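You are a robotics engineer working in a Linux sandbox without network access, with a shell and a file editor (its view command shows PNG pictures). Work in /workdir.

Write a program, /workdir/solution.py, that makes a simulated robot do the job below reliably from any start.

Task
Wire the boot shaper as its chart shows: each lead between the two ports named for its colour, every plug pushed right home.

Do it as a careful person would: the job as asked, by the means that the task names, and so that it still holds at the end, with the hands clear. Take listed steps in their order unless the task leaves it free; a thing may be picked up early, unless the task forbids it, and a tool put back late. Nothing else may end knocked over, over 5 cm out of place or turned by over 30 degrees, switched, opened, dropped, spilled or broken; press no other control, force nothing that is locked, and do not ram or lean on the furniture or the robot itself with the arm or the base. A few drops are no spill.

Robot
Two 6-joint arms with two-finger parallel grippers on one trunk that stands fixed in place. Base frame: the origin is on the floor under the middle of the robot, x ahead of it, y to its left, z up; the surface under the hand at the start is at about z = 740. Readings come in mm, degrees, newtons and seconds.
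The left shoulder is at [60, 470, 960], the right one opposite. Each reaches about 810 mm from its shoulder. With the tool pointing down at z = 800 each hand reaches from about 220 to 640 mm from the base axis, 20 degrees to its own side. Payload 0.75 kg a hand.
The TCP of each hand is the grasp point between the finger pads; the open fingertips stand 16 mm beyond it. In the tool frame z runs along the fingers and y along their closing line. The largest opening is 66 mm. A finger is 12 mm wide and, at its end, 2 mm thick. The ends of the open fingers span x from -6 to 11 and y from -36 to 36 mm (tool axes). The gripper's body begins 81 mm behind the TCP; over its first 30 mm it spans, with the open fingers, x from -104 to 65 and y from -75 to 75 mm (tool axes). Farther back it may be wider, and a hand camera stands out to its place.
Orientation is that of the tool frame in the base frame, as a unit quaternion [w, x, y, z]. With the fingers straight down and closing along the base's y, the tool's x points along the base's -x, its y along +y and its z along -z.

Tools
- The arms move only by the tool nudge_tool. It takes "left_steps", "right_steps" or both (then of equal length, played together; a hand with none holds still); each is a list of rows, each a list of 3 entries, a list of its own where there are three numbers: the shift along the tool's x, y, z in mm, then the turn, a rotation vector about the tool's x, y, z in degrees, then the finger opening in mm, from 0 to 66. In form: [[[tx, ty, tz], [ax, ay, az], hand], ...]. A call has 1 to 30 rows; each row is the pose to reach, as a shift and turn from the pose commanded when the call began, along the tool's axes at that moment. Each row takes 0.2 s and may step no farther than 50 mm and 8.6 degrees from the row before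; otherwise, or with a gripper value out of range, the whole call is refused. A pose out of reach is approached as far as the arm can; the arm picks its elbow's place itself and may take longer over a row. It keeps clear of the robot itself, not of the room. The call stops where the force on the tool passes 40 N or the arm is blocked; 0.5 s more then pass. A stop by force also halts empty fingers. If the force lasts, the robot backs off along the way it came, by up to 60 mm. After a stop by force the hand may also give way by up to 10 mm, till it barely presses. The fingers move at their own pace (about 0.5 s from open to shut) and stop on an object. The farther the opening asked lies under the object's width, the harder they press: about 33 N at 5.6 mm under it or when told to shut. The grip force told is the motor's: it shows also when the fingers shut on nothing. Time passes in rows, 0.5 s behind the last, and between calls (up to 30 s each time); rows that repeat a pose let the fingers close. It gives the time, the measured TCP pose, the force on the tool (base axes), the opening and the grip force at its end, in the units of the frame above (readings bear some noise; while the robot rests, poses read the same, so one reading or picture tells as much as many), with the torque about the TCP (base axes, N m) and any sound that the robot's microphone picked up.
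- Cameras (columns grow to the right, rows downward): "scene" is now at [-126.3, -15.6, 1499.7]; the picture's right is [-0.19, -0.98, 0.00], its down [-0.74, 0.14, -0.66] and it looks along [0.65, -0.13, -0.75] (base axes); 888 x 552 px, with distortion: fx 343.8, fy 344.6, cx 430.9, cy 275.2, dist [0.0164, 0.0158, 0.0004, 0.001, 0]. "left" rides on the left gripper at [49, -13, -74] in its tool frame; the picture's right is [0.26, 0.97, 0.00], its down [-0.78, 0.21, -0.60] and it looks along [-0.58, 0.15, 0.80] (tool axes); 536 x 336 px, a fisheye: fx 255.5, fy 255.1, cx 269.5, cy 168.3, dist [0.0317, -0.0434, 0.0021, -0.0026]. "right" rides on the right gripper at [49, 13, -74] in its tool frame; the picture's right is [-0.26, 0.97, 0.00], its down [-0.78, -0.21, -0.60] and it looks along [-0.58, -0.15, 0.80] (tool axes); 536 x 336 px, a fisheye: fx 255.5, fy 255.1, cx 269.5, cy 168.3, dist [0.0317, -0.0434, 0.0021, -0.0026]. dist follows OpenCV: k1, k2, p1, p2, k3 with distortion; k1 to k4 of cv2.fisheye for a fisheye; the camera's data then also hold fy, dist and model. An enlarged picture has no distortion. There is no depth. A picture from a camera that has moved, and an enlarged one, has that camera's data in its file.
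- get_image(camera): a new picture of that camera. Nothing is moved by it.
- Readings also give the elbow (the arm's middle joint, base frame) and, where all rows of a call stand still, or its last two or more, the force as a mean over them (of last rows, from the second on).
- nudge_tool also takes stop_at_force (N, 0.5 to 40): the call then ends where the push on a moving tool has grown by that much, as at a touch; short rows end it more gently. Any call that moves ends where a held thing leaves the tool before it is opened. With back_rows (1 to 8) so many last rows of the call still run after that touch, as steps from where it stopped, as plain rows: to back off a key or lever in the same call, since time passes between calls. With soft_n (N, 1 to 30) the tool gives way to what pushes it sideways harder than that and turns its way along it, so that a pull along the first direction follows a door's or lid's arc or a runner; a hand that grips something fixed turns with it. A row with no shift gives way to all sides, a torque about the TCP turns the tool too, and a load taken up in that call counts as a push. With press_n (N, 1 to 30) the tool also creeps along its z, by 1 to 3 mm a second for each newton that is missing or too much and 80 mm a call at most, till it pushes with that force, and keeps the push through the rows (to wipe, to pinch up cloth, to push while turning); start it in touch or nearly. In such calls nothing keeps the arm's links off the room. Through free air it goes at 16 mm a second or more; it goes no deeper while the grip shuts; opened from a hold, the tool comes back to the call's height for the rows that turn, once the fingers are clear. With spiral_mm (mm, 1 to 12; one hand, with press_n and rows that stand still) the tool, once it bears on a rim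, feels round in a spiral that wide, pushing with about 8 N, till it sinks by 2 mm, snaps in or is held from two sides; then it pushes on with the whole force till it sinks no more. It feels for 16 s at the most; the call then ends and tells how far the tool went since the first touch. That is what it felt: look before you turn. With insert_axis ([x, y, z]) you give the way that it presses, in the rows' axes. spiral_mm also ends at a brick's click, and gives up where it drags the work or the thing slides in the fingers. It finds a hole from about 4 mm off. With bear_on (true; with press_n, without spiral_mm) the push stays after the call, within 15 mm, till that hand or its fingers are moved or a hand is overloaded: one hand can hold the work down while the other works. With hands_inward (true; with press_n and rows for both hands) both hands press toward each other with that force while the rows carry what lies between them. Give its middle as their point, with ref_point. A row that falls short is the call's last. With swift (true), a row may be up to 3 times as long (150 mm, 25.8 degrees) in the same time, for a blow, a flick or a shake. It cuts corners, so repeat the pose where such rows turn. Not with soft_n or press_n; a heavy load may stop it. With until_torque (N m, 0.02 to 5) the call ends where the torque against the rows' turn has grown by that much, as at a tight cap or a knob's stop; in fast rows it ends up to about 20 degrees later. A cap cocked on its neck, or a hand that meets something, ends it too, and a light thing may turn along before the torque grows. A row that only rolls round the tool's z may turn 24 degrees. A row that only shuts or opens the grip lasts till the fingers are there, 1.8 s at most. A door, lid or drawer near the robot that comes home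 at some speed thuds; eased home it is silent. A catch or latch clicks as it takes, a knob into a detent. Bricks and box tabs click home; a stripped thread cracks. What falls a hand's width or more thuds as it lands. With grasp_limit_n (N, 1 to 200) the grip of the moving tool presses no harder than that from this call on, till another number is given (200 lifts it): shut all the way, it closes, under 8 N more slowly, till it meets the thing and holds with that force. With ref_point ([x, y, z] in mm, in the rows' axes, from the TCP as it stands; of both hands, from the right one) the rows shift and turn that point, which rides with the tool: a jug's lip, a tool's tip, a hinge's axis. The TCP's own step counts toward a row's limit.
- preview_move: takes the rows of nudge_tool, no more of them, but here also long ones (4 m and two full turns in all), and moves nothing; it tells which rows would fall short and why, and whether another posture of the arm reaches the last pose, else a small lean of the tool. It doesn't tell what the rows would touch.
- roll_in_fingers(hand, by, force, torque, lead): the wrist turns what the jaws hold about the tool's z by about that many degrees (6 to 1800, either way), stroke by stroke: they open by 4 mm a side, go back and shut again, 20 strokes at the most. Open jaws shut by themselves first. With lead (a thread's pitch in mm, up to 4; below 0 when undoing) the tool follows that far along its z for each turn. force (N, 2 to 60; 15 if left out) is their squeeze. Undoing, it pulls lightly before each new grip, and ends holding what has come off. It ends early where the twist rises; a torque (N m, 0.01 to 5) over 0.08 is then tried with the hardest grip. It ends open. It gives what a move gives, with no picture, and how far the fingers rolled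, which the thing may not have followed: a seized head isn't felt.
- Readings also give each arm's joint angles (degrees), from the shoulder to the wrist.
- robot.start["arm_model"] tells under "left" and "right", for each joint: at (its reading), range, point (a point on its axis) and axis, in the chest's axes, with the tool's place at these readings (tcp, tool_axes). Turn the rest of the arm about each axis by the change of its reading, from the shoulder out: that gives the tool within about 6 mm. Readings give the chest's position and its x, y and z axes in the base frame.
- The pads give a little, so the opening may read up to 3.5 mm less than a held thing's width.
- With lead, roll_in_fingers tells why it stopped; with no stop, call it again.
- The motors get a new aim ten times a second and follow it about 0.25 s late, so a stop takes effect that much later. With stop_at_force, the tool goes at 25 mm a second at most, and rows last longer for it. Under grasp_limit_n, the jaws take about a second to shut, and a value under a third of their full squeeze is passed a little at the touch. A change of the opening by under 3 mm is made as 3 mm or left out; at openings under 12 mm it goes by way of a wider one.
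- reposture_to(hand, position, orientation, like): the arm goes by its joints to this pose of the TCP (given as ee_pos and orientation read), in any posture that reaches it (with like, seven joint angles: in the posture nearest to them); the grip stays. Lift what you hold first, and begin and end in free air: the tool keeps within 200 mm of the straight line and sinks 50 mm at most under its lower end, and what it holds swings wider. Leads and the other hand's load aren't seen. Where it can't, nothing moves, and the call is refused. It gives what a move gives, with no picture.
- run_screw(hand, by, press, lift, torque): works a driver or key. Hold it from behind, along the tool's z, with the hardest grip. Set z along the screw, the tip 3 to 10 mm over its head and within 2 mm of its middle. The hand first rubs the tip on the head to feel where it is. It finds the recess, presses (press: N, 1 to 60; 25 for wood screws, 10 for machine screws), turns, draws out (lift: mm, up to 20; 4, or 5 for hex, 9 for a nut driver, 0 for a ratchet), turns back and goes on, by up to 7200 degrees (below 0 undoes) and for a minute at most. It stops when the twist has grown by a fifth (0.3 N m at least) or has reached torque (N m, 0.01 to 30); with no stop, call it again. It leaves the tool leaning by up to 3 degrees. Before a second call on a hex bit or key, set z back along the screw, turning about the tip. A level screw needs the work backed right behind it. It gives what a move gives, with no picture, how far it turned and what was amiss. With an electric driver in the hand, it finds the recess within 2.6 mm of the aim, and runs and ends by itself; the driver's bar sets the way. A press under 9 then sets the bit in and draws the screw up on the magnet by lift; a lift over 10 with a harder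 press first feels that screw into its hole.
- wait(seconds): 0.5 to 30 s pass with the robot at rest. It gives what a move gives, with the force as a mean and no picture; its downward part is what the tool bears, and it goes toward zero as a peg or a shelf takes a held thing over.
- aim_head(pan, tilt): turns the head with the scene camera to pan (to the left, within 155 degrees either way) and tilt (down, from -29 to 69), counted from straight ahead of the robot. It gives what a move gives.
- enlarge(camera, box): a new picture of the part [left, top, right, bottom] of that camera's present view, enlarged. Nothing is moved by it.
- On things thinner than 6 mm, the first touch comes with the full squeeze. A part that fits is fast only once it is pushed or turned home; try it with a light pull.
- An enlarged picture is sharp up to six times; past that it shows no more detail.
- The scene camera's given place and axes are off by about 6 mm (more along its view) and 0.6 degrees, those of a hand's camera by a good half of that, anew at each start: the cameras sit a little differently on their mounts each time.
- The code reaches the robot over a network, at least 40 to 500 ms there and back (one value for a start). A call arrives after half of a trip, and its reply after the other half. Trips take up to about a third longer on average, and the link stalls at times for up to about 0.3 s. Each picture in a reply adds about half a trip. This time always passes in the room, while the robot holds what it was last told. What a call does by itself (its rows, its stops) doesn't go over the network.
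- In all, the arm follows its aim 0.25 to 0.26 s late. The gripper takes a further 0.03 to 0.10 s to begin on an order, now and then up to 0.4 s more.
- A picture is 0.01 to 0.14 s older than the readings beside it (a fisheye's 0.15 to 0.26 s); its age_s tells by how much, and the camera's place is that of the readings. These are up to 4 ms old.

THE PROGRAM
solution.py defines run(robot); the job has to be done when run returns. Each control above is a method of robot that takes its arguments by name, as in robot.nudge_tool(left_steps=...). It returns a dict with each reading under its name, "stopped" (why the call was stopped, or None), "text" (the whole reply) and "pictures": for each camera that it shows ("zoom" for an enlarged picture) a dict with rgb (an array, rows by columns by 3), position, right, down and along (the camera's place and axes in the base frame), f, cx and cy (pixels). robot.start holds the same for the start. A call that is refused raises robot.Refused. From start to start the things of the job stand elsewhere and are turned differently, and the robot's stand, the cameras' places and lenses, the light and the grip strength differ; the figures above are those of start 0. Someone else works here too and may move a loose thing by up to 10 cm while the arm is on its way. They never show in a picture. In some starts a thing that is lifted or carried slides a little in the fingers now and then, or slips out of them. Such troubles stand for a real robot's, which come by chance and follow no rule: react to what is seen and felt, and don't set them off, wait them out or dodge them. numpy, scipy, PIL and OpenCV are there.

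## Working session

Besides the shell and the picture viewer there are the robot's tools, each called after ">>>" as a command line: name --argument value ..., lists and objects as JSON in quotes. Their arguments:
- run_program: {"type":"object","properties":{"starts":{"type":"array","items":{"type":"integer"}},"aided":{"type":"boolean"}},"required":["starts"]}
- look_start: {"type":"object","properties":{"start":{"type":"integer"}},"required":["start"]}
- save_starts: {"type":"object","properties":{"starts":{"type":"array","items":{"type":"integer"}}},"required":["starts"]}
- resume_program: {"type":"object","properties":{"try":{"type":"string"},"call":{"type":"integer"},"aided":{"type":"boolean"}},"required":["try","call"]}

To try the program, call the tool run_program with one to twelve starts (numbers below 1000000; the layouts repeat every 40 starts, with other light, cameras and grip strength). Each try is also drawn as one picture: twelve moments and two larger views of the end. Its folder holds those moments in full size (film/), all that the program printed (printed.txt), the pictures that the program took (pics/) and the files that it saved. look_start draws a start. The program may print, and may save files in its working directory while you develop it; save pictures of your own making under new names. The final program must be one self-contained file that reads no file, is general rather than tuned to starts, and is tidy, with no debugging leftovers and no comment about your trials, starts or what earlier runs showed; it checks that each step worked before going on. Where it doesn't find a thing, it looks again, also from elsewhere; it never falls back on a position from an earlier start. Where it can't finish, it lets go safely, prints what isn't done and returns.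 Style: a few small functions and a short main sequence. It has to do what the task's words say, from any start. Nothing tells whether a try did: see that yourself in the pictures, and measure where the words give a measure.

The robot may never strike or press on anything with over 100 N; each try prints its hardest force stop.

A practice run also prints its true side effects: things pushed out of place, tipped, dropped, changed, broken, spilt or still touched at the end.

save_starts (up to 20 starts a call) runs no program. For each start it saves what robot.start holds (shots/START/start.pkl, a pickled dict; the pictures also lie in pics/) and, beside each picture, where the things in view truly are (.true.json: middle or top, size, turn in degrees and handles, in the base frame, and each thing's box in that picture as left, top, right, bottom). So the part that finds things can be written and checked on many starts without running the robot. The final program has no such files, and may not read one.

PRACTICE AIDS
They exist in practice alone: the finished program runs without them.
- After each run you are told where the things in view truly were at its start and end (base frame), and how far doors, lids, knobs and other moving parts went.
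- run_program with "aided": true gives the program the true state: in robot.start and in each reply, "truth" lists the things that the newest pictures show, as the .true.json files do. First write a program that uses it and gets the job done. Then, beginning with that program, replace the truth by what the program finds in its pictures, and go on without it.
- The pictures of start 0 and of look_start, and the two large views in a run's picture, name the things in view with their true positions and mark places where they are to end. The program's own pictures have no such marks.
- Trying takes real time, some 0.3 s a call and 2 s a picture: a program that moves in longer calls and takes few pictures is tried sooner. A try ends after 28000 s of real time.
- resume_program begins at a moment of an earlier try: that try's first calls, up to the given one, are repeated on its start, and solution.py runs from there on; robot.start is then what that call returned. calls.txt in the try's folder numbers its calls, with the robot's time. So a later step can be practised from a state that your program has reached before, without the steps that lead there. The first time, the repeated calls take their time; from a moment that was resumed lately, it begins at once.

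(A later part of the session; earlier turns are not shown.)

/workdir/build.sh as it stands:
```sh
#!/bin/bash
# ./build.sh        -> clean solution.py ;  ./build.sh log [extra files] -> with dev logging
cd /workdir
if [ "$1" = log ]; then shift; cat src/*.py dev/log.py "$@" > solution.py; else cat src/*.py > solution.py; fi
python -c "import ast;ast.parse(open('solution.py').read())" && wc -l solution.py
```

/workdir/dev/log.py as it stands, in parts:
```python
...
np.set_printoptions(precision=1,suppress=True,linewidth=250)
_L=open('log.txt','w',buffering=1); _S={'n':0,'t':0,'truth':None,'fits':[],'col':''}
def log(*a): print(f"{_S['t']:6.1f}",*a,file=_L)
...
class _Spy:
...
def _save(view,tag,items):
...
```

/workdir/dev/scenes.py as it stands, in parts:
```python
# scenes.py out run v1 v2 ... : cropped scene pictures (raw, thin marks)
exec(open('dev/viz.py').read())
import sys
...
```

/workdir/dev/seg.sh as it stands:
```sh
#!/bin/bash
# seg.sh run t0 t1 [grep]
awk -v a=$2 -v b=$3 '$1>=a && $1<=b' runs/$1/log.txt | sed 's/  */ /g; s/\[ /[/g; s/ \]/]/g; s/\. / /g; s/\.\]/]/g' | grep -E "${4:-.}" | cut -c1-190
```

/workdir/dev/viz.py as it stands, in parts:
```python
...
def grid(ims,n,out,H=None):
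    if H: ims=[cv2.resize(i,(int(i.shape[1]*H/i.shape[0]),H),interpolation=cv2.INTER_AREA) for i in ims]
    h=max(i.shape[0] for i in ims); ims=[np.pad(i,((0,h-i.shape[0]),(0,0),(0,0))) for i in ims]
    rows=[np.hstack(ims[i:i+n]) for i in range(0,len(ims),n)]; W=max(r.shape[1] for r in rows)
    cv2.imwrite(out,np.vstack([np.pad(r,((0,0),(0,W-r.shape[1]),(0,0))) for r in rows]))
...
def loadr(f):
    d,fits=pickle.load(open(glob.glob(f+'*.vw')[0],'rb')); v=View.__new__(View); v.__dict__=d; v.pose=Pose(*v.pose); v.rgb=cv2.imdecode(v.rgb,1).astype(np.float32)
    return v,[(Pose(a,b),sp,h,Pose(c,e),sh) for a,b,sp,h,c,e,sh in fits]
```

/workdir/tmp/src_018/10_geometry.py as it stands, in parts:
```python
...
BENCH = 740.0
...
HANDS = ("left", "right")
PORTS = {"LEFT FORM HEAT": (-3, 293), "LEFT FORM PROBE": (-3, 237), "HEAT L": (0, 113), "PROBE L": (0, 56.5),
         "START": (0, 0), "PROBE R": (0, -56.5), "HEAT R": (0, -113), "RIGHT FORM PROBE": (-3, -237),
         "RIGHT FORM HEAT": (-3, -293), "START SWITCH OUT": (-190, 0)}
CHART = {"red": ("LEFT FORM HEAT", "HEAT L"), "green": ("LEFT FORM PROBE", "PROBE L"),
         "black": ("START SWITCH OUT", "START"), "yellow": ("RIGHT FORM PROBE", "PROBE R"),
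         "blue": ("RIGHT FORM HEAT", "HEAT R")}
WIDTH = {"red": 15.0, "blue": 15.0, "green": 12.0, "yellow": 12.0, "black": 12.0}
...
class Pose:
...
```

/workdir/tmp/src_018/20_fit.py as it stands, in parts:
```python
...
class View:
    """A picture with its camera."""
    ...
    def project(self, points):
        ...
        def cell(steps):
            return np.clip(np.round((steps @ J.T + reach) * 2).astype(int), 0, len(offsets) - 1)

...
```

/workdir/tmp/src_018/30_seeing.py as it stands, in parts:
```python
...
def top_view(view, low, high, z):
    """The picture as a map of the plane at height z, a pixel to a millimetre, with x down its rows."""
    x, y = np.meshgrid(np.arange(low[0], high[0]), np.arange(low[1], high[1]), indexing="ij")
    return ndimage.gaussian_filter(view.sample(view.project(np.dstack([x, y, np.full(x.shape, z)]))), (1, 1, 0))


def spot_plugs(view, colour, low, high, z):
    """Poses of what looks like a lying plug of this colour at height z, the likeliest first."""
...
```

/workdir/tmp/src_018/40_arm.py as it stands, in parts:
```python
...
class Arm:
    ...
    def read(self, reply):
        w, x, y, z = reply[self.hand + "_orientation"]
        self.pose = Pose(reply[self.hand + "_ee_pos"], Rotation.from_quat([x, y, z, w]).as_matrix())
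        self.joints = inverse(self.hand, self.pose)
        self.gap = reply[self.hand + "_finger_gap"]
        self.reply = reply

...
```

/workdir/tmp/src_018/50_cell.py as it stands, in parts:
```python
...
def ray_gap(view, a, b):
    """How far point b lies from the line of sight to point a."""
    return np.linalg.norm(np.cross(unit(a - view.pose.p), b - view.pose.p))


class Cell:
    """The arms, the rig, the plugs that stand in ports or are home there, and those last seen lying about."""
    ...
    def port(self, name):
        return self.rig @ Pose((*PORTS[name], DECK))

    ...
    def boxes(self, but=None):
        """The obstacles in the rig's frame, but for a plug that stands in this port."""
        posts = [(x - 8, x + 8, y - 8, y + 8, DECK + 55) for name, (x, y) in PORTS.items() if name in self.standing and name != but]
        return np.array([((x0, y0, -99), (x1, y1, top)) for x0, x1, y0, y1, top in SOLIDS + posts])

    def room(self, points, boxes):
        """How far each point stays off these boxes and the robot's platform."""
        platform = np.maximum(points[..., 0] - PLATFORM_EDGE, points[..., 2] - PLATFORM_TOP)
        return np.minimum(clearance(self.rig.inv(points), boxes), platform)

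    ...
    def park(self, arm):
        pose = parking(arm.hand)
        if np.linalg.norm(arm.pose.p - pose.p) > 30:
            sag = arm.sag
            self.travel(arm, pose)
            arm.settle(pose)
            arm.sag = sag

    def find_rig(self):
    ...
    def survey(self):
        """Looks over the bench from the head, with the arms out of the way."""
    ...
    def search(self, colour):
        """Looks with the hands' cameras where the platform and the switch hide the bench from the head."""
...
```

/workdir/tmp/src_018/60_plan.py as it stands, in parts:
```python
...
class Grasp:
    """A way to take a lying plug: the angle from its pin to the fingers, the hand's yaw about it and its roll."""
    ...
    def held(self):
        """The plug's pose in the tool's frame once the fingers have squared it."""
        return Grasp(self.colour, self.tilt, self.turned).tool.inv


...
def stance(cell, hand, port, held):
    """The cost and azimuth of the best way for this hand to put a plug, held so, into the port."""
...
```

View /workdir/tmp/a.png

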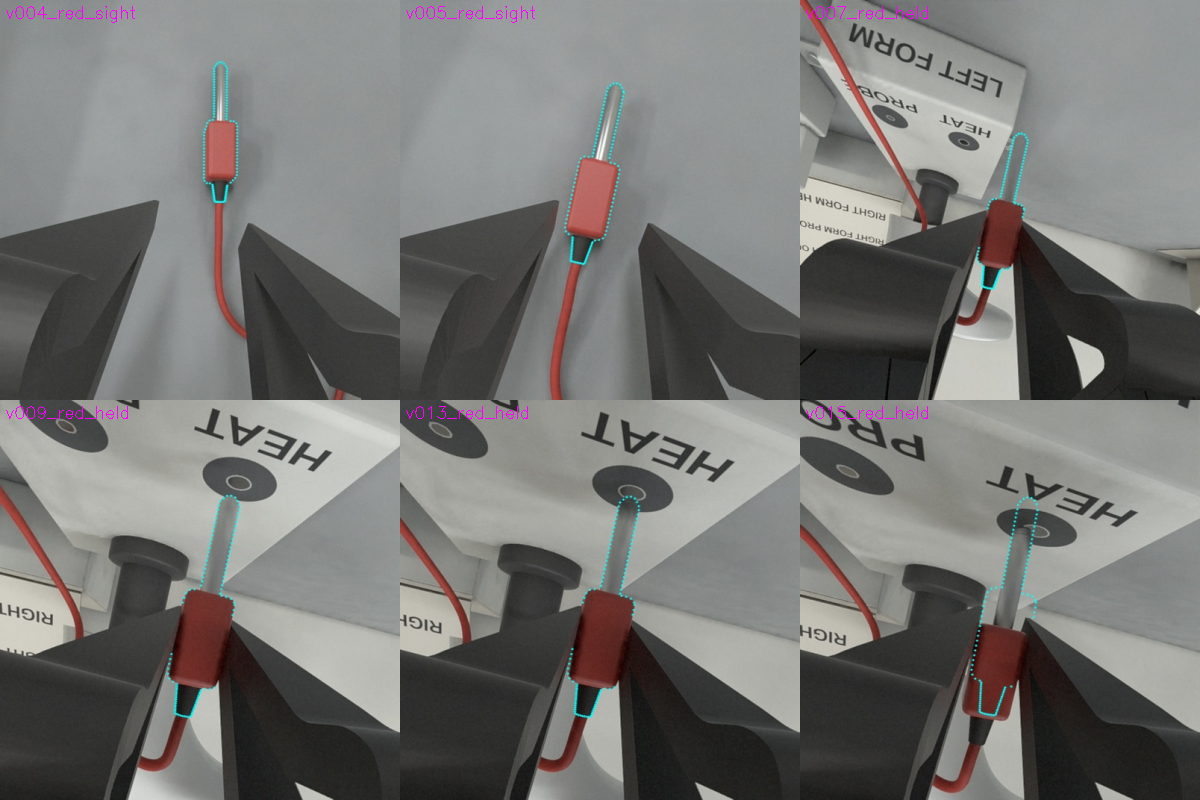

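```bash
cd /workdir; cat > dev/t20.py <<'E'
exec(open('dev/viz.py').read())
ims=[]
for s in (0,7,12,22):
    v,_=loadr(f'runs/018_start{s}/v003')
    print(v.rgb.shape,v.f)
    t=top_view(v,(190,-620),(620,680),744)[::-1,::-1]
    im=(255*(t[...,::-1]/255)**.8).astype(np.uint8).copy(); cv2.putText(im,str(s),(5,20),0,.7,(255,0,255),2); ims.append(im[40:])
grid(ims,1,'tmp/a.png')
E
python dev/t20.py
```

```text
(549, 888, 3) [632.5 632.5]
(549, 888, 3) [632.1 632.1]
(549, 888, 3) [632.5 632.5]
(549, 888, 3) [633.3 633.3]
```

View /workdir/tmp/a.png

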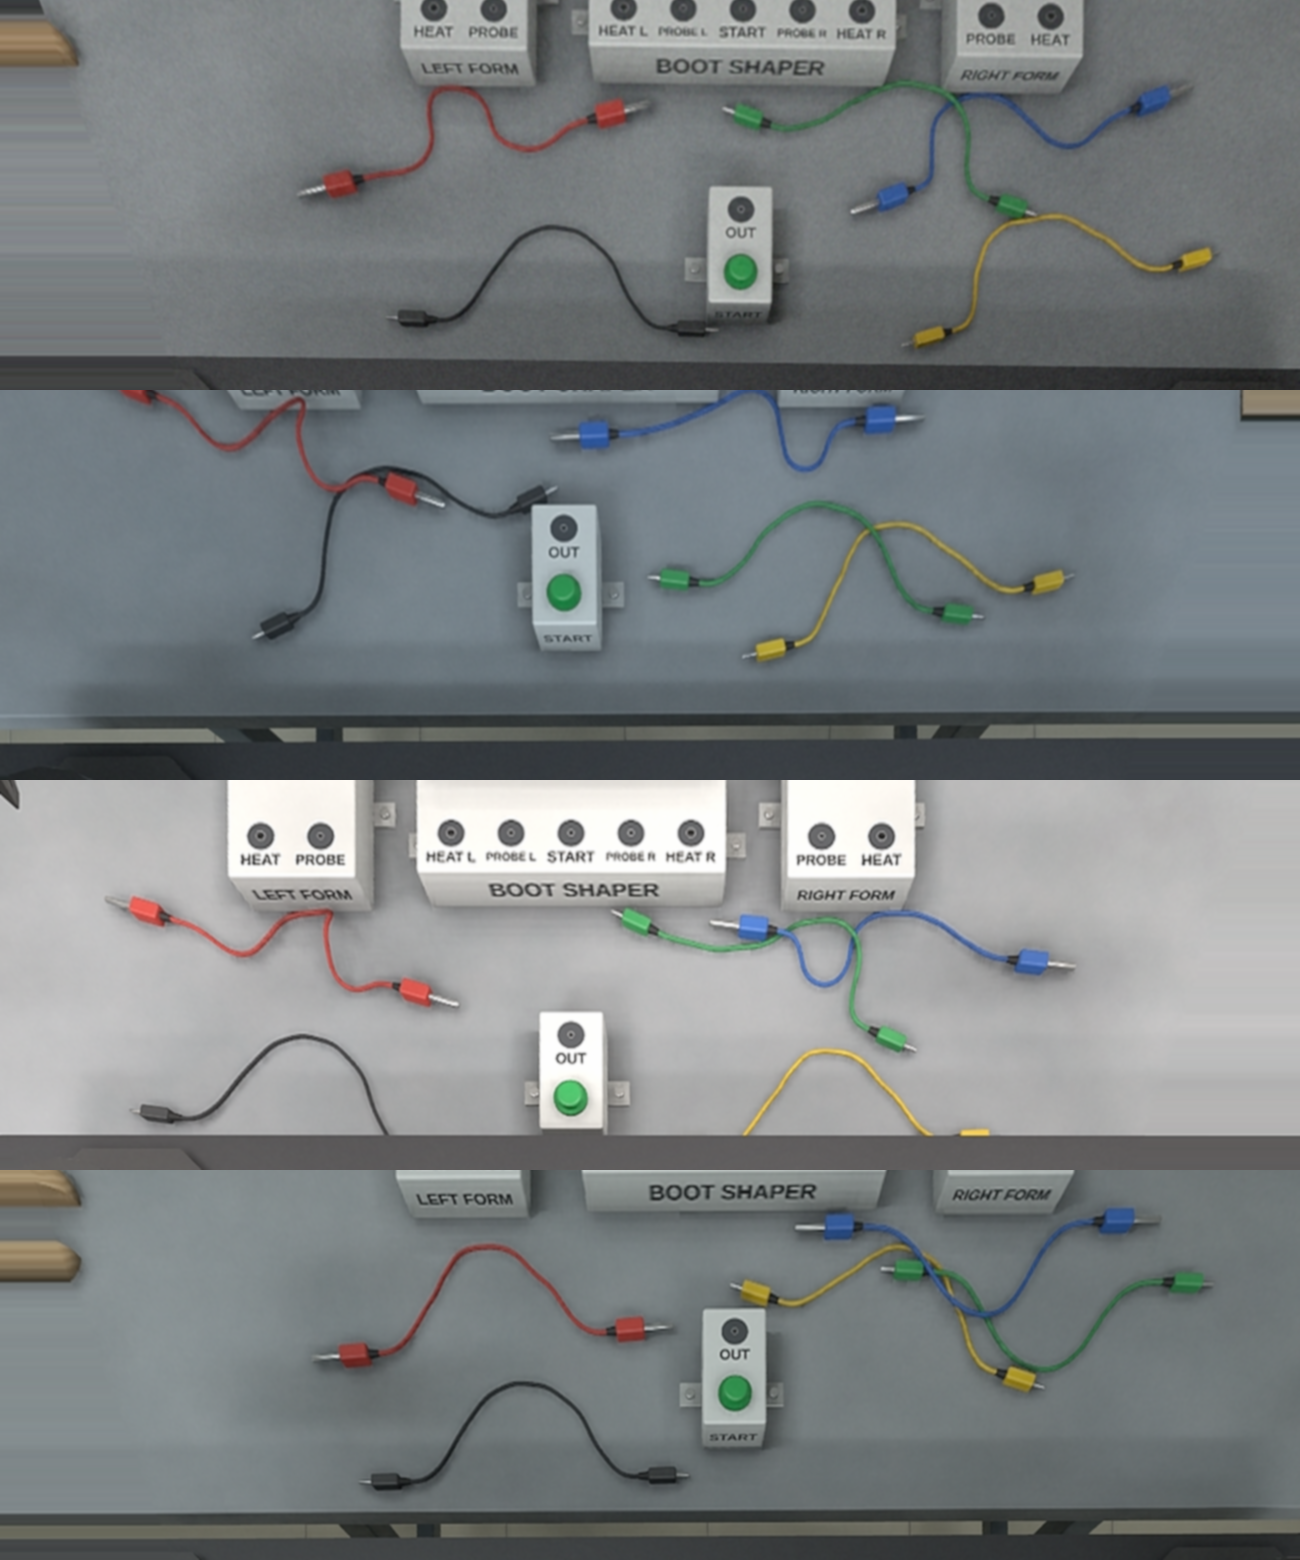

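```bash
cd /workdir; grep -nE "t ?=? ?7(6[89]|7[0-9])" runs/018_start0/calls.txt | cut -c1-330 | head -12; head -c 600 runs/018_start0/calls.txt; cat runs/018_start0/printed.txt | head -20; grep -h '!' runs/018_start*/log.txt | sed 's/^ *[0-9.]* *//; s/[-0-9.]\+/N/g' | sort | uniq -c | sort -rn | cut -c1-230
```

```text
1 5.2 s nudge_tool
2 6.4 s reposture_to
3 6.8 s enlarge
4 10.9 s nudge_tool
5 12.1 s reposture_to
6 12.5 s enlarge
7 14.7 s aim_head
8 15.1 s get_image
9 16.4 s enlarge
10 24.9 s nudge_tool
11 25.3 s enlarge
12 28.1 s nudge_tool
13 28.6 s enlarge
14 31.1 s nudge_tool
15 32.8 s nudge_tool
16 34.3 s nudge_tool
17 35.9 s nudge_tool
18 37.6 s nudge_tool
19 39.5 s nudge_tool
20 40.0 s enlarge
21 48.0 s nudge_tool
22 49.3 s nudge_tool
23 49.7 s enlarge
24 53.1 s nudge_tool
25 53.5 s enlarge
26 55.8 s nudge_tool
27 56.3 s enlarge
28 58.2 s nudge_tool
29 58.6 s enlarge
30 77.9 s nudge_tool
31 79.7 s nred lead: the fingers closed to 0.0 mm
green lead: no plug of it is within reach
green lead: no plug of it is within reach
green lead: no plug of it is within reach
green lead: no plug of it is within reach
green lead: no plug of it is within reach
black lead: the fingers closed to 2.5 mm
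Not done: the red lead is not home in LEFT FORM HEAT.
Not done: the green lead is not home in LEFT FORM PROBE.
Not done: the black lead is not home in START SWITCH OUT.
Not done: the black lead is not home in START.
Not done: the yellow lead is not home in RIGHT FORM PROBE.
Not done: the yellow lead is not home in PROBE R.
Not done: the blue lead is not home in RIGHT FORM HEAT.
     25 ! stopped in row N (left hand): F changed by as much as was asked
     22 ! heard: snap
     15 ! the left went: [N, N, N] | stopped in row N (left hand): sank
     12 ! stopped in row N (right hand): F changed by as much as was asked
      9 ! stopped in row N (right hand): F passed its limit at N N 
      8 ! the right went: [N, N, N] | stopped in row N (right hand): sank
      3 ! the left went: [N, N, N]
      3 ! stopped in row N (left hand): F passed its limit at N N 
      2 ! the right went: [N, N, N]
```

```bash
cd /workdir; dev/seg.sh 018_start0 385 470 | cut -c1-150; for s in 0 7 12 22; do echo -n "$s: "; awk '/heard: snap/{getline; printf "%s%s%s%s ", $2,$5,$6,(0)?"":""}' runs/018_start$s/log.txt; echo; done; grep -h -A1 'heard: snap' runs/018_start*/log.txt | grep push | sed 's/  */ /g' | cut -c1-110
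```

```text
 394.6 held v055 [1.1 -0.1 -1.6] [0.4 -1.3 1.3] [100 92 100] gap 14.0
 394.6 port RIGHT FORM HEAT off [4.8 29.8 -8.1]
 394.6 disc v056 [530.1 -324.8 775] d [-1.3 -2.2 0.1] [100] tip [-85.5 19.1 44.4] lean [1.5 1.7] n [-0.8 -2]
 398.4 held v057 [1.1 0 -1.6] [0.5 -1.2 1.1] [100 97 100] gap 14.0
 398.4 disc v058 [520.3 -326.4 780.6] d [-9.9 -1.6 5.6] [100] tip [-1.3 2.9 5.3] lean [-1.1 0.8] n [0.3 -2.6]
 400.7 held v059 [0.7 0.1 -1.3] [0.6 -1 1] [100 99 100] gap 14.0
 400.7 disc v060 [519.8 -326.6 781.9] d [-0.5 -0.1 1.3] [100] tip [0.7 -0.4 2.3] lean [-0.1 0] n [0.4 -2.7]
 420.4 ! the right went: [4.9, 3.0, -3.7]
 420.4 HOME az -15 face [12.4 6.3 23.9] lean [-4.4 -2.4] q [30 28 122 -124 39 160] [393, -160, 748]t81 [529, -340, 822]t0
 422.2 push [0 1 -12] err [-7.5 8.1 -10] rot [-0.6 1.5 2] F [-2.0, 6.8, 14.7] gap 12.2
 423.9 push [0 1 -18] err [-13.3 4.8 -19.2] rot [-0.6 3.1 1.5] F [-1.9, 7.7, 18.4] gap -8.7
 425.4 ! stopped in row 3 (right hand): F passed its limit at 40 N 
 425.4 push [0 1 -22] err [-11.5 3.1 2.3] rot [-0.6 1.5 0.9] F [-0.6, -0.5, 0.8] gap -7.8
 427.2 ! stopped in row 5 (right hand): F passed its limit at 40 N 
 427.2 push [0 1 -25] err [-6.8 4.3 1.3] rot [-0.3 1.1 1.1] F [0.0, 0.6, -0.5] gap -7.9
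 429.2 ! stopped in row 5 (right hand): F passed its limit at 40 N 
 429.2 push [0 1 -28] err [-6.3 4.3 1.2] rot [-0.5 0.9 1.3] F [-2.9, -1.2, 1.5] gap -8.1
 431.2 ! stopped in row 6 (right hand): F passed its limit at 40 N 
 431.2 push [0 1 -31] err [-5.3 4.5 1.4] rot [-0.4 0.6 1.3] F [-3.9, -1.2, 2.1] gap -8.0
 433.2 ! stopped in row 6 (right hand): F passed its limit at 40 N 
 433.2 push [5 1 -31] err [-4.4 4.9 1.1] rot [-0.4 0.6 1.3] F [-3.2, -1.5, 1.8] gap -8.3
 435.3 ! stopped in row 6 (right hand): F passed its limit at 40 N 
 435.3 push [-5 1 -31] err [-3.9 5.2 1.1] rot [-0.3 0.4 1.4] F [-4.4, -0.8, 3.1] gap -8.4
 437.5 push [0 6 -31] err [-3.3 6 0.1] rot [-0.2 0.4 1.4] F [-8.7, -10.0, 37.4] gap -9.7
 439.7 push [0 -4 -31] err [0.8 -7.6 2.7] rot [0 0.2 -0.6] F [0.7, 2.2, 5.0] gap -7.7
 441.4 held v061 [-0.6 1 -0.2] [0.6 -1.6 0.8] [43 2 12] gap 13.8
 441.4 HOME az -15 face [16.1 -1.8 36] lean [-5.2 -1.3] q [30 28 121 -118 41 156] [429, -185, 748]t87 [545, -341, 838]t83
 443.9 push [0 1 -12] err [6.5 1.5 17.3] rot [0.1 -2.9 0] F [9.1, 5.2, -9.7] gap 52.5
 445.5 push [0 1 -18] err [1.2 1.2 7.4] rot [0.1 -1.4 0.2] F [7.5, 5.8, -9.3] gap 59.1
 447.0 push [0 1 -22] err [-1.4 -0.6 1.6] rot [-0.4 -0.7 0.1] F [8.8, 5.2, -9.2] gap 59.8
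 448.6 push [0 1 -25] err [-2.8 0.8 -0] rot [-0.3 -0.5 0.2] F [9.6, 6.2, -6.6] gap 58.8
 450.1 push [0 1 -28] err [-3.3 0.7 -0] rot [-0 -0.2 0.3] F [5.7, 4.1, -3.3] gap 57.7
 451.6 push [0 1 -31] err [-3.5 0.8 0.5] rot [0.3 -0.1 0.2] F [1.1, 1.7, 0.4] gap 57.2
 453.2 push [5 1 -31] err [-2.4 -1.9 1.2] rot [0.2 -0.2 0.1] F [1.1, 2.1, 0.6] gap 57.4
 454.7 push [-5 1 -31] err [-5.8 1.4 -1.4] rot [0.5 0.3 -0] F [2.2, -1.2, 2.5] gap 54.9
 456.2 push [0 6 -31] err [-5.6 5.6 2.3] rot [-0 -0.1 1.3] F [-0.2, -0.3, 2.8] gap 55.8
 458.0 push [0 -4 -31] err [-2.3 -8.7 0.7] rot [0.3 0.1 -0.9] F [3.9, 3.0, 1.1] gap 55.9
 459.7 held v062 [-0.9 1.1 -0.2] [0.6 -1.7 0.8] [40 0 0] gap 13.8
 462.2 grip 28 -> 27.8 [521 -334.3 905]
 464.7 move 5 [476 -323.9 982.3] err [2.3 1.3 50.8] rot [1.7 -7.5 -0.1] sag [0.1 -1.2 -0.3 -0.2 0.2 0.1] touch
 464.7 INSERTED RIGHT FORM HEAT False true [461, -225, 751]t75 [537, -347, 903]t83
0: push1-28] push1-22] push1-25] 
7: push-1-31] push-1-22] push0-18] push0-22] push0-25] push0-25] push0-22] push-1-18] 
12: push0-12] push0-31] push0-25] push0-22] 
22: push-1-31] push-1-31] push0-22] push0-22] push0-25] push0-25] push-1-28] 
 266.6 push [ 1 1 -28] err [-0.7 -0.5 -9.1] rot [-0.2 1. -0.6] F [-3.3, 7.8, 22.5] gap -1.5
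 331.2 push [ 0 1 -22] err [-0.7 -0.8 -3.1] rot [0.1 0.5 0.5] F [0.9, -5.3, 19.3] gap -2.0
 568.0 push [ 0 1 -25] err [-1.2 -1.1 -2.3] rot [-0.4 0.2 0.9] F [-7.5, -10.0, 28.8] gap -2.4
 68.2 push [ 0 0 -12] err [ 1.1 0.5 -0.8] rot [-0. 0. 0.1] F [4.9, 0.9, 8.0] gap 0.4
 263.2 push [ 1 0 -31] err [ 0. 0.4 -1.2] rot [-0. -0. -0.1] F [2.4, -0.2, 32.1] gap -0.4
 377.8 push [ 0 0 -25] err [ 0.4 0.6 -3.6] rot [-0.1 0.6 -0.3] F [6.0, -2.1, 19.4] gap -0.4
 444.9 push [ 0 0 -22] err [-0.2 0.3 -3. ] rot [-0.1 0.3 0.1] F [5.3, -1.9, 11.6] gap 0.9
 59.7 push [ 5 -1 -31] err [ 0.9 1.8 -4.6] rot [ 0. 0.5 -0.2] F [6.1, -3.0, 24.3] gap -0.9
 138.1 push [ 4 -1 -31] err [ 0.6 1.2 -4.6] rot [-0.2 0.2 -0.1] F [1.8, -1.0, 24.5] gap -0.2
 197.4 push [ 0 0 -22] err [ 0.1 -1.4 -3.7] rot [ 0.1 0.1 -0.4] F [1.6, -1.2, 19.1] gap -1.5
 347.5 push [ 0 0 -22] err [ 0.9 0.6 -3.1] rot [ 0.1 -0. -0.2] F [3.5, 2.2, 17.8] gap -0.0
 617.1 push [ 0 0 -25] err [-0.4 -0.5 -1.2] rot [ 0.5 0.3 -0. ] F [8.7, 1.1, 19.7] gap -0.6
 674.8 push [ 0 0 -25] err [ 0.5 -0.7 -3.1] rot [-0.3 -0.1 0.3] F [6.0, 2.7, 21.1] gap -0.4
 732.0 push [ -1 -1 -28] err [ 0.4 -0.5 -4.1] rot [ 0.5 -0.1 0.1] F [-0.2, -2.8, 23.4] gap -1.4
 64.0 push [ 0 -1 -31] err [ 0.1 2.1 -2.3] rot [-0.1 0.1 -0.4] F [11.0, 1.9, 27.3] gap -0.0
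 277.7 push [ 0 -1 -22] err [ 0.4 1.8 -4. ] rot [ 0. 0.2 -0.2] F [6.3, -0.4, 17.6] gap 0.3
 388.1 push [ 0 0 -18] err [-0.7 1.1 -3.5] rot [0.1 0.5 0. ] F [4.0, 1.7, 13.0] gap -0.1
 492.4 push [ 0 0 -22] err [ 0.7 1. -3.5] rot [-0.1 0.2 -0.1] F [4.5, -0.4, 16.4] gap -0.5
 637.9 push [ 1 0 -25] err [-0.5 0.5 -3.6] rot [0.2 0.5 0.1] F [-0.4, -1.2, 21.5] gap -0.6
 814.9 push [ 1 0 -25] err [ 0.1 0.1 -3.2] rot [0.4 0.4 0.3] F [5.3, 4.3, 21.2] gap -0.8
 969.4 push [ 0 0 -22] err [ 0.8 1.3 -4.1] rot [-0.4 0.1 -0.2] F [4.4, -0.5, 18.9] gap 0.3
1023.9 push [ -1 -1 -18] err [ 0.6 0.1 -2.5] rot [ 0.2 -0.3 0.3] F [5.1, -5.2, 10.9] gap 0.8
```

```bash
cd /workdir; cat > dev/t21.py <<'E'
exec(open('dev/viz.py').read())
import re,sys
P=r'\((-?\d+),(-?\d+),(-?\d+) y(-?\d+) p-?\d+\)'
w=lambda a:(a+180)%360-180
for d in sys.argv[1:]:
    L=[l for l in open(d+'/log.txt') if re.search('SURVEY|PLAN|TROUBLE|INSERTED',l)]
    for i,l in enumerate(L):
        m=re.findall(P,l)
        if 'PLAN' in l and len(m)==2 and i+1<len(L) and 'SURVEY' in L[i+1] and L[i+1].split()[3]==L[i-1].split()[3]:
            g=np.array(m[1],float); s=np.array(re.findall(P,L[i+1]),float).reshape(-1,4); T=np.array(re.findall(r'\[(-?\d+), (-?\d+), (-?\d+)\]t',L[i+1]),float)
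            if not len(s) or len(T)<2: continue
            r=s[np.linalg.norm(s[:,:2]-g[:2],axis=1).argmin()]; o=T[np.linalg.norm(T[:,:2]-r[:2],axis=1).argmax()]
            c=r[:2]-o[:2]; cy=np.degrees(np.arctan2(c[1],c[0]))
            print(d[-7:],l.split()[0],L[i+1].split()[3][:3],'anch' if o[2]>780 else 'free','from',m[0][:2],m[0][3],'to',g[[0,1,3]].astype(int),'shift',(r[:2]-g[:2]).astype(int),'dyaw',int(w(r[3]-g[3])),'chord',int(np.linalg.norm(c)),'laid-chord',int(w(g[3]-cy)),'res-chord',int(w(r[3]-cy)))
E
python dev/t21.py runs/018_start* | tr -d "'"
cat > dev/t22.py <<'E'
exec(open('dev/viz.py').read())
class C(Cell):
    def __init__(s,x,y): s.rig=Pose((x,y,BENCH)); s.standing={}; s.loose={}; s.failures=[]
for x,y in ((485,-50),(540,50),(600,160)):
    c=C(x,y); print('rig',x,y)
    for tilt in (55,63,68,72):
        print(' ',tilt,' | '.join(h[0]+' '+' '.join('%3s'%(lambda k:'-' if k==np.inf else int(k))(stance(c,h,p,Grasp('red',tilt).held())[0]) for p in PORTS) for h in HANDS))
E
python dev/t22.py
```

```text
_start0 169.9 red anch from (469, 69) -132 to [ 375  120 -120] shift [-2 -7] dyaw -18 chord 220 laid-chord 16 res-chord -1
_start0 472.7 blu free from (486, -227) 168 to [ 375 -270  120] shift [  5 -20] dyaw 6 chord 188 laid-chord -7 res-chord -1
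_start0 787.4 bla free from (256, 264) 90 to [425  30  80] shift [44 77] dyaw -26 chord 243 laid-chord 51 res-chord 25
_start0 832.8 bla free from (469, 107) 54 to [400 120  40] shift [2 7] dyaw 38 chord 200 laid-chord -2 res-chord 35
_start0 877.9 bla free from (402, 127) 78 to [425  30  80] shift [15 14] dyaw -8 chord 161 laid-chord 73 res-chord 65
_start0 967.3 bla free from (455, 49) 72 to [400  60 100] shift [-3 -5] dyaw 2 chord 119 laid-chord 84 res-chord 86
start12 83.7 red anch from (487, 544) 150 to [325 523 160] shift [27  2] dyaw 8 chord 185 laid-chord 26 res-chord 34
start12 279.0 gre free from (320, -211) -114 to [ 300  -47 -120] shift [ 1 -5] dyaw -54 chord 161 laid-chord 22 res-chord -31
start12 457.6 blu free from (355, 82) -84 to [325 553 120] shift [ 43 -67] dyaw -30 chord 267 laid-chord 15 res-chord -14
start12 506.6 blu free from (368, 486) 90 to [325 583 100] shift [ 41 -33] dyaw 14 chord 307 laid-chord -1 res-chord 12
start12 546.8 blu free from (366, 550) 114 to [325 553 100] shift [13 -8] dyaw 20 chord 308 laid-chord -6 res-chord 13
start12 586.2 blu free from (338, 545) 120 to [325 583 100] shift [ 27 -34] dyaw 20 chord 305 laid-chord -3 res-chord 16
start12 626.6 blu free from (352, 549) 120 to [300 553 120] shift [ 17 -13] dyaw 0 chord 306 laid-chord 9 res-chord 9
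start22 210.5 gre anch from (507, -181) -102 to [ 375   97 -140] shift [11 -7] dyaw -70 chord 213 laid-chord 63 res-chord -6
start22 266.7 gre anch from (386, 90) 150 to [ 350   67 -140] shift [23 -3] dyaw -46 chord 216 laid-chord 55 res-chord 9
start22 360.5 blu free from (526, -437) -78 to [ 475 -383  -80] shift [ 0 -2] dyaw 8 chord 245 laid-chord 23 res-chord 31
start22 397.2 blu free from (475, -385) -72 to [ 475 -383  -80] shift [ 1 -3] dyaw 8 chord 245 laid-chord 23 res-chord 31
start22 432.7 blu free from (476, -386) -72 to [ 475 -383  -80] shift [-1 -1] dyaw 8 chord 244 laid-chord 24 res-chord 32
start22 467.6 blu free from (474, -384) -72 to [ 475 -383  -80] shift [ 2 -1] dyaw 14 chord 243 laid-chord 23 res-chord 37
start22 502.9 blu free from (477, -384) -66 to [ 475 -383  -80] shift [ 0 -2] dyaw 14 chord 244 laid-chord 23 res-chord 37
start22 746.8 bla anch from (396, 117) 90 to [375  97  40] shift [-11   2] dyaw 62 chord 151 laid-chord -61 res-chord 0
start22 783.9 bla anch from (364, 99) 102 to [300 157  80] shift [ 15 -37] dyaw 28 chord 187 laid-chord -34 res-chord -6
start22 819.9 bla anch from (315, 120) 108 to [375  97  40] shift [-6 -5] dyaw 50 chord 144 laid-chord -59 res-chord -9
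start22 857.5 bla anch from (369, 92) 90 to [375  97  40] shift [-6  1] dyaw 56 chord 150 laid-chord -59 res-chord -3
_start7 157.4 red anch from (496, 280) -150 to [ 400  261 -140] shift [60 15] dyaw -46 chord 164 laid-chord -3 res-chord -49
_start7 197.8 red anch from (460, 276) 174 to [375 321 180] shift [33 13] dyaw -18 chord 179 laid-chord -18 res-chord -36
_start7 292.6 gre free from (354, -277) -90 to [400 -69 -40] shift [ 17 -11] dyaw -38 chord 165 laid-chord 8 res-chord -29
_start7 401.4 gre anch from (488, 113) -150 to [ 400  201 -140] shift [11  7] dyaw -28 chord 210 laid-chord 3 res-chord -24
_start7 506.2 blu free from (533, 85) 78 to [375  21 100] shift [15 -1] dyaw -4 chord 262 laid-chord -20 res-chord -24
_start7 829.6 yel anch from (427, -61) 156 to [ 475   -9 -100] shift [41  7] dyaw 88 chord 146 laid-chord 144 res-chord -127
rig 485 -50
  55 l   0   0   0   1   8  63   -   -   -  18 | r   -   -  16   2   0   0   0   1   4  17
  63 l   2   0   0   2   8  46   -   -   -  18 | r   -   -  12   3   0   0   0   4   6  20
  68 l   3   1   0   3  10  36   -   -   -  19 | r   -   -  13   4   0   0   0   5   8  21
  72 l   9   7   5   9  20  41   -   -   -  24 | r   -   -  23  12   6   4   6  11  16  26
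rig 540 50
  55 l   2   0   0   0   1   8  63   -   -  17 | r   -   -   -   -  48   6   0   0   0  17
  63 l   4   2   0   0   2   9  47   -   -  18 | r   -   -   -   -  30   6   1   0   1  17
  68 l   5   3   0   0   3  10  34   -   -  19 | r   -   -   -   -  19   8   2   0   2  18
  72 l  13  10   5   4  10  19  40   -   -  24 | r   -   -   -   -  29  16   8   6   8  23
rig 600 160
  55 l   3   2   1   0   0   1  18   -   -  17 | r   -   -   -   -   -   -   -   3   0  89
  63 l   5   4   0   0   0   2  11   -   -  17 | r   -   -   -   -   -   -   -   3   0  73
  68 l   6   5   2   0   0   3  12   -   -  18 | r   -   -   -   -   -   -   -   6   1  68
  72 l  13  11   8   6   4  12  20   -   -  23 | r   -   -   -   -   -   -   -  15   6  69
```

```bash
cd /workdir
cat > dev/x7.py <<'E'
def run(robot):
    robot=_Spy(robot); cell=Cell(robot)
    for arm in cell.arms.values(): cell.park(arm)
    cell.find_rig(); cell.survey()
    wide=View(robot.get_image(camera="scene")["pictures"]["scene"]); out=[]
    low,high=(int(max(160,cell.rig.p[0]-330)),int(cell.rig.p[1]-540)),(int(cell.rig.p[0]+110),int(cell.rig.p[1]+540))
    for colour in CHART:
        for k,(score,pose) in enumerate(spot_plugs(cell.view,colour,low,high,BENCH+WIDTH[colour]/2)):
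            if cell.room(pose.p,cell.boxes())<-4 and pose.p[0]>190 or k>(30 if colour=='black' else 2) or (colour=='black' and any(ray_gap(cell.view,pose.p,cell.port(n).p)<16 for n in PORTS)): continue
            if sum(o[0]==colour for o in out)>=5: continue
            u,v=wide.project(pose.p).astype(int).tolist()
            view=View(robot.enlarge(camera="scene",box=[u-74,v-46,u+74,v+46])["pictures"]["zoom"]); _S['fits'].clear()
            out.append((colour,score,pose.p,pose.R,_save(view,colour,[])))
    pickle.dump((out,(cell.rig.p,cell.rig.R),_S['truth']),open('cands.pkl','wb'))
E
./build.sh log dev/x7.py
```

```text
1103 solution.py
```

>>> run_program --starts '[0,7,5,31,18]' --aided true

```text
start 0: the program crashed; ended at 15 s after 7 calls; force stops 0; side effects: none; picture: runs/019_start0/film.png
truly, at the start (base frame, mm): red lead middle [444.0, 217.0, 743.0]; red plug middle [387.0, 353.0, 747.0], turned -83.0 degrees; red plug middle [464.0, 67.0, 747.0], turned -72.0 degrees; green lead middle [460.0, -212.0, 744.0]; green plug middle [462.0, -58.0, 746.0], turned 117.0 degrees; green plug middle [376.0, -324.0, 746.0], turned 0.0 degrees; black lead middle [305.0, 131.0, 743.0]; black plug middle [258.0, 273.0, 746.0], turned -17.0 degrees; black plug middle [251.0, -7.0, 746.0], turned -166.0 degrees; yellow lead middle [329.0, -356.0, 743.0]; yellow plug middle [244.0, -239.0, 746.0], turned 1.0 degrees; yellow plug middle [326.0, -506.0, 746.0], turned -146.0 degrees; blue lead middle [455.0, -315.0, 743.0]; blue plug middle [379.0, -193.0, 747.0], turned -38.0 degrees; blue plug middle [485.0, -470.0, 747.0], turned -82.0 degrees
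truly, at the end (base frame, mm): red lead middle [444.0, 217.0, 743.0]; red plug middle [387.0, 353.0, 747.0], turned -83.0 degrees; red plug middle [464.0, 67.0, 747.0], turned -72.0 degrees; green lead middle [460.0, -212.0, 744.0]; green plug middle [462.0, -58.0, 746.0], turned 117.0 degrees; green plug middle [376.0, -324.0, 746.0], turned 0.0 degrees; black lead middle [305.0, 131.0, 743.0]; black plug middle [258.0, 273.0, 746.0], turned -17.0 degrees; black plug middle [251.0, -7.0, 746.0], turned -166.0 degrees; yellow lead middle [329.0, -356.0, 743.0]; yellow plug middle [244.0, -239.0, 746.0], turned 1.0 degrees; yellow plug middle [326.0, -506.0, 746.0], turned -146.0 degrees; blue lead middle [455.0, -315.0, 743.0]; blue plug middle [379.0, -193.0, 747.0], turned -38.0 degrees; blue plug middle [485.0, -470.0, 747.0], turned -82.0 degrees; pressure stud middle [267.0, 631.0, 758.0], turned -90.0 degrees
Traceback (most recent call last):
  File "solution.py", line 1093, in run
    cell.find_rig(); cell.survey()
                     ~~~~~~~~~~~^^
  File "solution.py", line 1033, in g
    if after: after(r,*a,**k)
              ~~~~~^^^^^^^^^^
  File "solution.py", line 1070, in _a_survey
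    log('SURVEY',n,_S['col'],' '.join(_f(p) for p in c.loose[_S['col']]),'| true',_tr(_S['col']))
                                                     ~~~~~~~^^^^^^^^^^^
KeyError: ''

start 7: the program crashed; ended at 13 s after 7 calls; force stops 0; side effects: none; picture: runs/019_start7/film.png
truly, at the start (base frame, mm): red lead middle [508.0, 384.0, 750.0]; red plug middle [562.0, 528.0, 747.0], turned -125.0 degrees; red plug middle [456.0, 252.0, 747.0], turned -117.0 degrees; green lead middle [402.0, -144.0, 744.0]; green plug middle [373.0, 1.0, 746.0], turned -166.0 degrees; green plug middle [339.0, -277.0, 746.0], turned 179.0 degrees; black lead middle [436.0, 282.0, 743.0]; black plug middle [330.0, 386.0, 746.0], turned 12.0 degrees; black plug middle [451.0, 134.0, 746.0], turned -142.0 degrees; yellow lead middle [382.0, -217.0, 743.0]; yellow plug middle [304.0, -92.0, 746.0], turned 171.0 degrees; yellow plug middle [369.0, -364.0, 746.0], turned -164.0 degrees; blue lead middle [522.0, -74.0, 743.0]; blue plug middle [511.0, 86.0, 747.0], turned -93.0 degrees; blue plug middle [525.0, -210.0, 747.0], turned -106.0 degrees
truly, at the end (base frame, mm): red lead middle [508.0, 384.0, 750.0]; red plug middle [562.0, 528.0, 747.0], turned -125.0 degrees; red plug middle [456.0, 252.0, 747.0], turned -117.0 degrees; green lead middle [402.0, -144.0, 744.0]; green plug middle [373.0, 1.0, 746.0], turned -166.0 degrees; green plug middle [339.0, -277.0, 746.0], turned 179.0 degrees; black lead middle [436.0, 282.0, 743.0]; black plug middle [330.0, 386.0, 746.0], turned 12.0 degrees; black plug middle [451.0, 134.0, 746.0], turned -142.0 degrees; yellow lead middle [382.0, -217.0, 743.0]; yellow plug middle [304.0, -92.0, 746.0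], turned 171.0 degrees; yellow plug middle [369.0, -364.0, 746.0], turned -164.0 degrees; blue lead middle [522.0, -74.0, 743.0]; blue plug middle [511.0, 86.0, 747.0], turned -93.0 degrees; blue plug middle [525.0, -210.0, 747.0], turned -106.0 degrees; spares box lid flap middle [472.0, -577.0, 741.0], turned to 0.0 degrees (shut 90.0, open 0.0)
truly, parts that move: spares box lid flap turns from 90 (shut) to 0 (open) degrees: 0 at the start, 0 to 0 on the way, 0 at the end
Traceback (most recent call last):
  File "solution.py", line 1093, in run
    cell.find_rig(); cell.survey()
                     ~~~~~~~~~~~^^
  File "solution.py", line 1033, in g
    if after: after(r,*a,**k)
              ~~~~~^^^^^^^^^^
  File "solution.py", line 1070, in _a_survey
    log('SURVEY',n,_S['col'],' '.join(_f(p) for p in c.loose[_S['col']]),'| true',_tr(_S['col']))
                                                     ~~~~~~~^^^^^^^^^^^
KeyError: ''

start 5: the program crashed; ended at 13 s after 7 calls; force stops 0; side effects: none; picture: runs/019_start5/film.png
truly, at the start (base frame, mm): red lead middle [425.0, 297.0, 744.0]; red plug middle [458.0, 447.0, 747.0], turned -154.0 degrees; red plug middle [481.0, 152.0, 747.0], turned -9.0 degrees; green lead middle [359.0, -86.0, 743.0]; green plug middle [283.0, 40.0, 746.0], turned -1.0 degrees; green plug middle [345.0, -233.0, 746.0], turned -159.0 degrees; black lead middle [351.0, 402.0, 743.0]; black plug middle [298.0, 541.0, 746.0], turned -14.0 degrees; black plug middle [303.0, 261.0, 746.0], turned -164.0 degrees; yellow lead middle [295.0, -87.0, 743.0]; yellow plug middle [228.0, 44.0, 746.0], turned -6.0 degrees; yellow plug middle [270.0, -233.0, 746.0], turned -162.0 degrees; blue lead middle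 [455.0, -132.0, 745.0]; blue plug middle [431.0, 19.0, 747.0], turned 162.0 degrees; blue plug middle [451.0, -277.0, 747.0], turned -79.0 degrees
truly, at the end (base frame, mm): red lead middle [425.0, 297.0, 744.0]; red plug middle [458.0, 447.0, 747.0], turned -154.0 degrees; red plug middle [481.0, 152.0, 747.0], turned -9.0 degrees; green lead middle [359.0, -86.0, 743.0]; green plug middle [283.0, 40.0, 746.0], turned -1.0 degrees; green plug middle [345.0, -233.0, 746.0], turned -159.0 degrees; black lead middle [351.0, 402.0, 743.0]; black plug middle [298.0, 541.0, 746.0], turned -14.0 degrees; black plug middle [303.0, 261.0, 746.0], turned -164.0 degrees; yellow lead middle [295.0, -87.0, 743.0]; yellow plug middle [228.0, 44.0, 746.0], turned -6.0 degrees; yellow plug middle [270.0, -233.0, 746.0], turned -162.0 degrees; blue lead middle [455.0, -132.0, 745.0]; blue plug middle [431.0, 19.0, 747.0], turned 162.0 degrees; blue plug middle [451.0, -277.0, 747.0], turned -79.0 degrees; spares box lid flap middle [422.0, -577.0, 741.0], turned to 0.0 degrees (shut 90.0, open 0.0)
truly, parts that move: spares box lid flap turns from 90 (shut) to 0 (open) degrees: 0 at the start, 0 to 0 on the way, 0 at the end
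Traceback (most recent call last):
  File "solution.py", line 1093, in run
    cell.find_rig(); cell.survey()
                     ~~~~~~~~~~~^^
  File "solution.py", line 1033, in g
    if after: after(r,*a,**k)
              ~~~~~^^^^^^^^^^
  File "solution.py", line 1070, in _a_survey
    log('SURVEY',n,_S['col'],' '.join(_f(p) for p in c.loose[_S['col']]),'| true',_tr(_S['col']))
                                                     ~~~~~~~^^^^^^^^^^^
KeyError: ''

start 31: the program crashed; ended at 12 s after 7 calls; force stops 0; side effects: none; picture: runs/019_start31/film.png
truly, at the start (base frame, mm): red lead middle [470.0, 303.0, 743.0]; red plug middle [408.0, 439.0, 747.0], turned -68.0 degrees; red plug middle [440.0, 144.0, 747.0], turned -93.0 degrees; green lead middle [426.0, -226.0, 743.0]; green plug middle [402.0, -80.0, 746.0], turned -20.0 degrees; green plug middle [358.0, -357.0, 746.0], turned 176.0 degrees; black lead middle [336.0, 296.0, 743.0]; black plug middle [245.0, 414.0, 746.0], turned 2.0 degrees; black plug middle [331.0, 147.0, 746.0], turned -147.0 degrees; yellow lead middle [307.0, -283.0, 743.0]; yellow plug middle [268.0, -140.0, 746.0], turned -18.0 degrees; yellow plug middle [253.0, -420.0, 746.0], turned -174.0 degrees; blue lead middle [476.0, -320.0, 783.0]; blue plug middle [480.0, -173.0, 747.0], turned 28.0 degrees; blue plug middle [512.0, -467.0, 747.0], turned 161.0 degrees
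truly, at the end (base frame, mm): red lead middle [470.0, 303.0, 743.0]; red plug middle [408.0, 439.0, 747.0], turned -68.0 degrees; red plug middle [440.0, 144.0, 747.0], turned -93.0 degrees; green lead middle [426.0, -226.0, 743.0]; green plug middle [402.0, -80.0, 746.0], turned -20.0 degrees; green plug middle [358.0, -357.0, 746.0], turned 176.0 degrees; black lead middle [336.0, 296.0, 743.0]; black plug middle [245.0, 414.0, 746.0], turned 2.0 degrees; black plug middle [331.0, 147.0, 746.0], turned -147.0 degrees; yellow lead middle [307.0, -283.0, 743.0]; yellow plug middle [268.0, -140.0, 746.0], turned -18.0 degrees; yellow plug middle [253.0, -420.0, 746.0], turned -174.0 degrees; blue lead middle [476.0, -320.0, 783.0]; blue plug middle [480.0, -173.0, 747.0], turned 28.0 degrees; blue plug middle [512.0, -467.0, 747.0], turned 161.0 degrees; pressure stud middle [267.0, 631.0, 758.0], turned -90.0 degrees
Traceback (most recent call last):
  File "solution.py", line 1093, in run
    cell.find_rig(); cell.survey()
                     ~~~~~~~~~~~^^
  File "solution.py", line 1033, in g
    if after: after(r,*a,**k)
              ~~~~~^^^^^^^^^^
  File "solution.py", line 1070, in _a_survey
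    log('SURVEY',n,_S['col'],' '.join(_f(p) for p in c.loose[_S['col']]),'| true',_tr(_S['col']))
                                                     ~~~~~~~^^^^^^^^^^^
KeyError: ''

start 18: the program crashed; ended at 13 s after 7 calls; force stops 0; side effects: none; picture: runs/019_start18/film.png
truly, at the start (base frame, mm): red lead middle [476.0, 376.0, 756.0]; red plug middle [472.0, 542.0, 747.0], turned 147.0 degrees; red plug middle [469.0, 246.0, 747.0], turned 158.0 degrees; green lead middle [340.0, -225.0, 743.0]; green plug middle [304.0, -81.0, 746.0], turned 57.0 degrees; green plug middle [282.0, -360.0, 746.0], turned -178.0 degrees; black lead middle [413.0, 392.0, 743.0]; black plug middle [402.0, 540.0, 746.0], turned -31.0 degrees; black plug middle [327.0, 270.0, 746.0], turned 180.0 degrees; yellow lead middle [297.0, -153.0, 746.0]; yellow plug middle [258.0, -9.0, 746.0], turned 91.0 degrees; yellow plug middle [247.0, -289.0, 746.0], turned -103.0 degrees; blue lead middle [460.0, -244.0, 749.0]; blue plug middle [400.0, -117.0, 747.0], turned 40.0 degrees; blue plug middle [478.0, -403.0, 747.0], turned 132.0 degrees
truly, at the end (base frame, mm): red lead middle [476.0, 376.0, 756.0]; red plug middle [472.0, 542.0, 747.0], turned 147.0 degrees; red plug middle [469.0, 246.0, 747.0], turned 158.0 degrees; green lead middle [340.0, -225.0, 743.0]; green plug middle [304.0, -81.0, 746.0], turned 57.0 degrees; green plug middle [282.0, -360.0, 746.0], turned -178.0 degrees; black lead middle [413.0, 392.0, 743.0]; black plug middle [402.0, 540.0, 746.0], turned -31.0 degrees; black plug middle [327.0, 270.0, 746.0], turned 180.0 degrees; yellow lead middle [297.0, -153.0, 746.0]; yellow plug middle [258.0, -9.0, 746.0],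 turned 91.0 degrees; yellow plug middle [247.0, -289.0, 746.0], turned -103.0 degrees; blue lead middle [460.0, -244.0, 749.0]; blue plug middle [400.0, -117.0, 747.0], turned 40.0 degrees; blue plug middle [478.0, -403.0, 747.0], turned 132.0 degrees; spares box lid flap middle [422.0, -627.0, 741.0], turned to 0.0 degrees (shut 90.0, open 0.0)
truly, parts that move: spares box lid flap turns from 90 (shut) to 0 (open) degrees: 0 at the start, 0 to 0 on the way, 0 at the end
Traceback (most recent call last):
  File "solution.py", line 1093, in run
    cell.find_rig(); cell.survey()
                     ~~~~~~~~~~~^^
  File "solution.py", line 1033, in g
    if after: after(r,*a,**k)
              ~~~~~^^^^^^^^^^
  File "solution.py", line 1070, in _a_survey
    log('SURVEY',n,_S['col'],' '.join(_f(p) for p in c.loose[_S['col']]),'| true',_tr(_S['col']))
                                                     ~~~~~~~^^^^^^^^^^^
KeyError: ''
```

```bash
cd /workdir; sed -i "s/'col':''}/'col':'red'}/" dev/log.py; ./build.sh log dev/x7.py
```

```text
1103 solution.py
```

>>> run_program --starts '[0]' --aided true

```text
start 0: the program ran to its end; ended at 31 s after 24 calls; force stops 0; side effects: none; picture: runs/020_start0/film.png
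truly, at the start (base frame, mm): red lead middle [444.0, 217.0, 743.0]; red plug middle [387.0, 353.0, 747.0], turned -83.0 degrees; red plug middle [464.0, 67.0, 747.0], turned -72.0 degrees; green lead middle [460.0, -212.0, 744.0]; green plug middle [462.0, -58.0, 746.0], turned 117.0 degrees; green plug middle [376.0, -324.0, 746.0], turned 0.0 degrees; black lead middle [305.0, 131.0, 743.0]; black plug middle [258.0, 273.0, 746.0], turned -17.0 degrees; black plug middle [251.0, -7.0, 746.0], turned -166.0 degrees; yellow lead middle [329.0, -356.0, 743.0]; yellow plug middle [244.0, -239.0, 746.0], turned 1.0 degrees; yellow plug middle [326.0, -506.0, 746.0], turned -146.0 degrees; blue lead middle [455.0, -315.0, 743.0]; blue plug middle [379.0, -193.0, 747.0], turned -38.0 degrees; blue plug middle [485.0, -470.0, 747.0], turned -82.0 degrees
truly, at the end (base frame, mm): red lead middle [444.0, 217.0, 743.0]; red plug middle [387.0, 353.0, 747.0], turned -83.0 degrees; red plug middle [464.0, 67.0, 747.0], turned -72.0 degrees; green lead middle [460.0, -212.0, 744.0]; green plug middle [462.0, -58.0, 746.0], turned 117.0 degrees; green plug middle [376.0, -324.0, 746.0], turned 0.0 degrees; black lead middle [305.0, 131.0, 743.0]; black plug middle [258.0, 273.0, 746.0], turned -17.0 degrees; black plug middle [251.0, -7.0, 746.0], turned -166.0 degrees; yellow lead middle [329.0, -356.0, 743.0]; yellow plug middle [244.0, -239.0, 746.0], turned 1.0 degrees; yellow plug middle [326.0, -506.0, 746.0], turned -146.0 degrees; blue lead middle [455.0, -315.0, 743.0]; blue plug middle [379.0, -193.0, 747.0], turned -38.0 degrees; blue plug middle [485.0, -470.0, 747.0], turned -82.0 degrees; pressure stud middle [267.0, 631.0, 758.0], turned -90.0 degrees
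```

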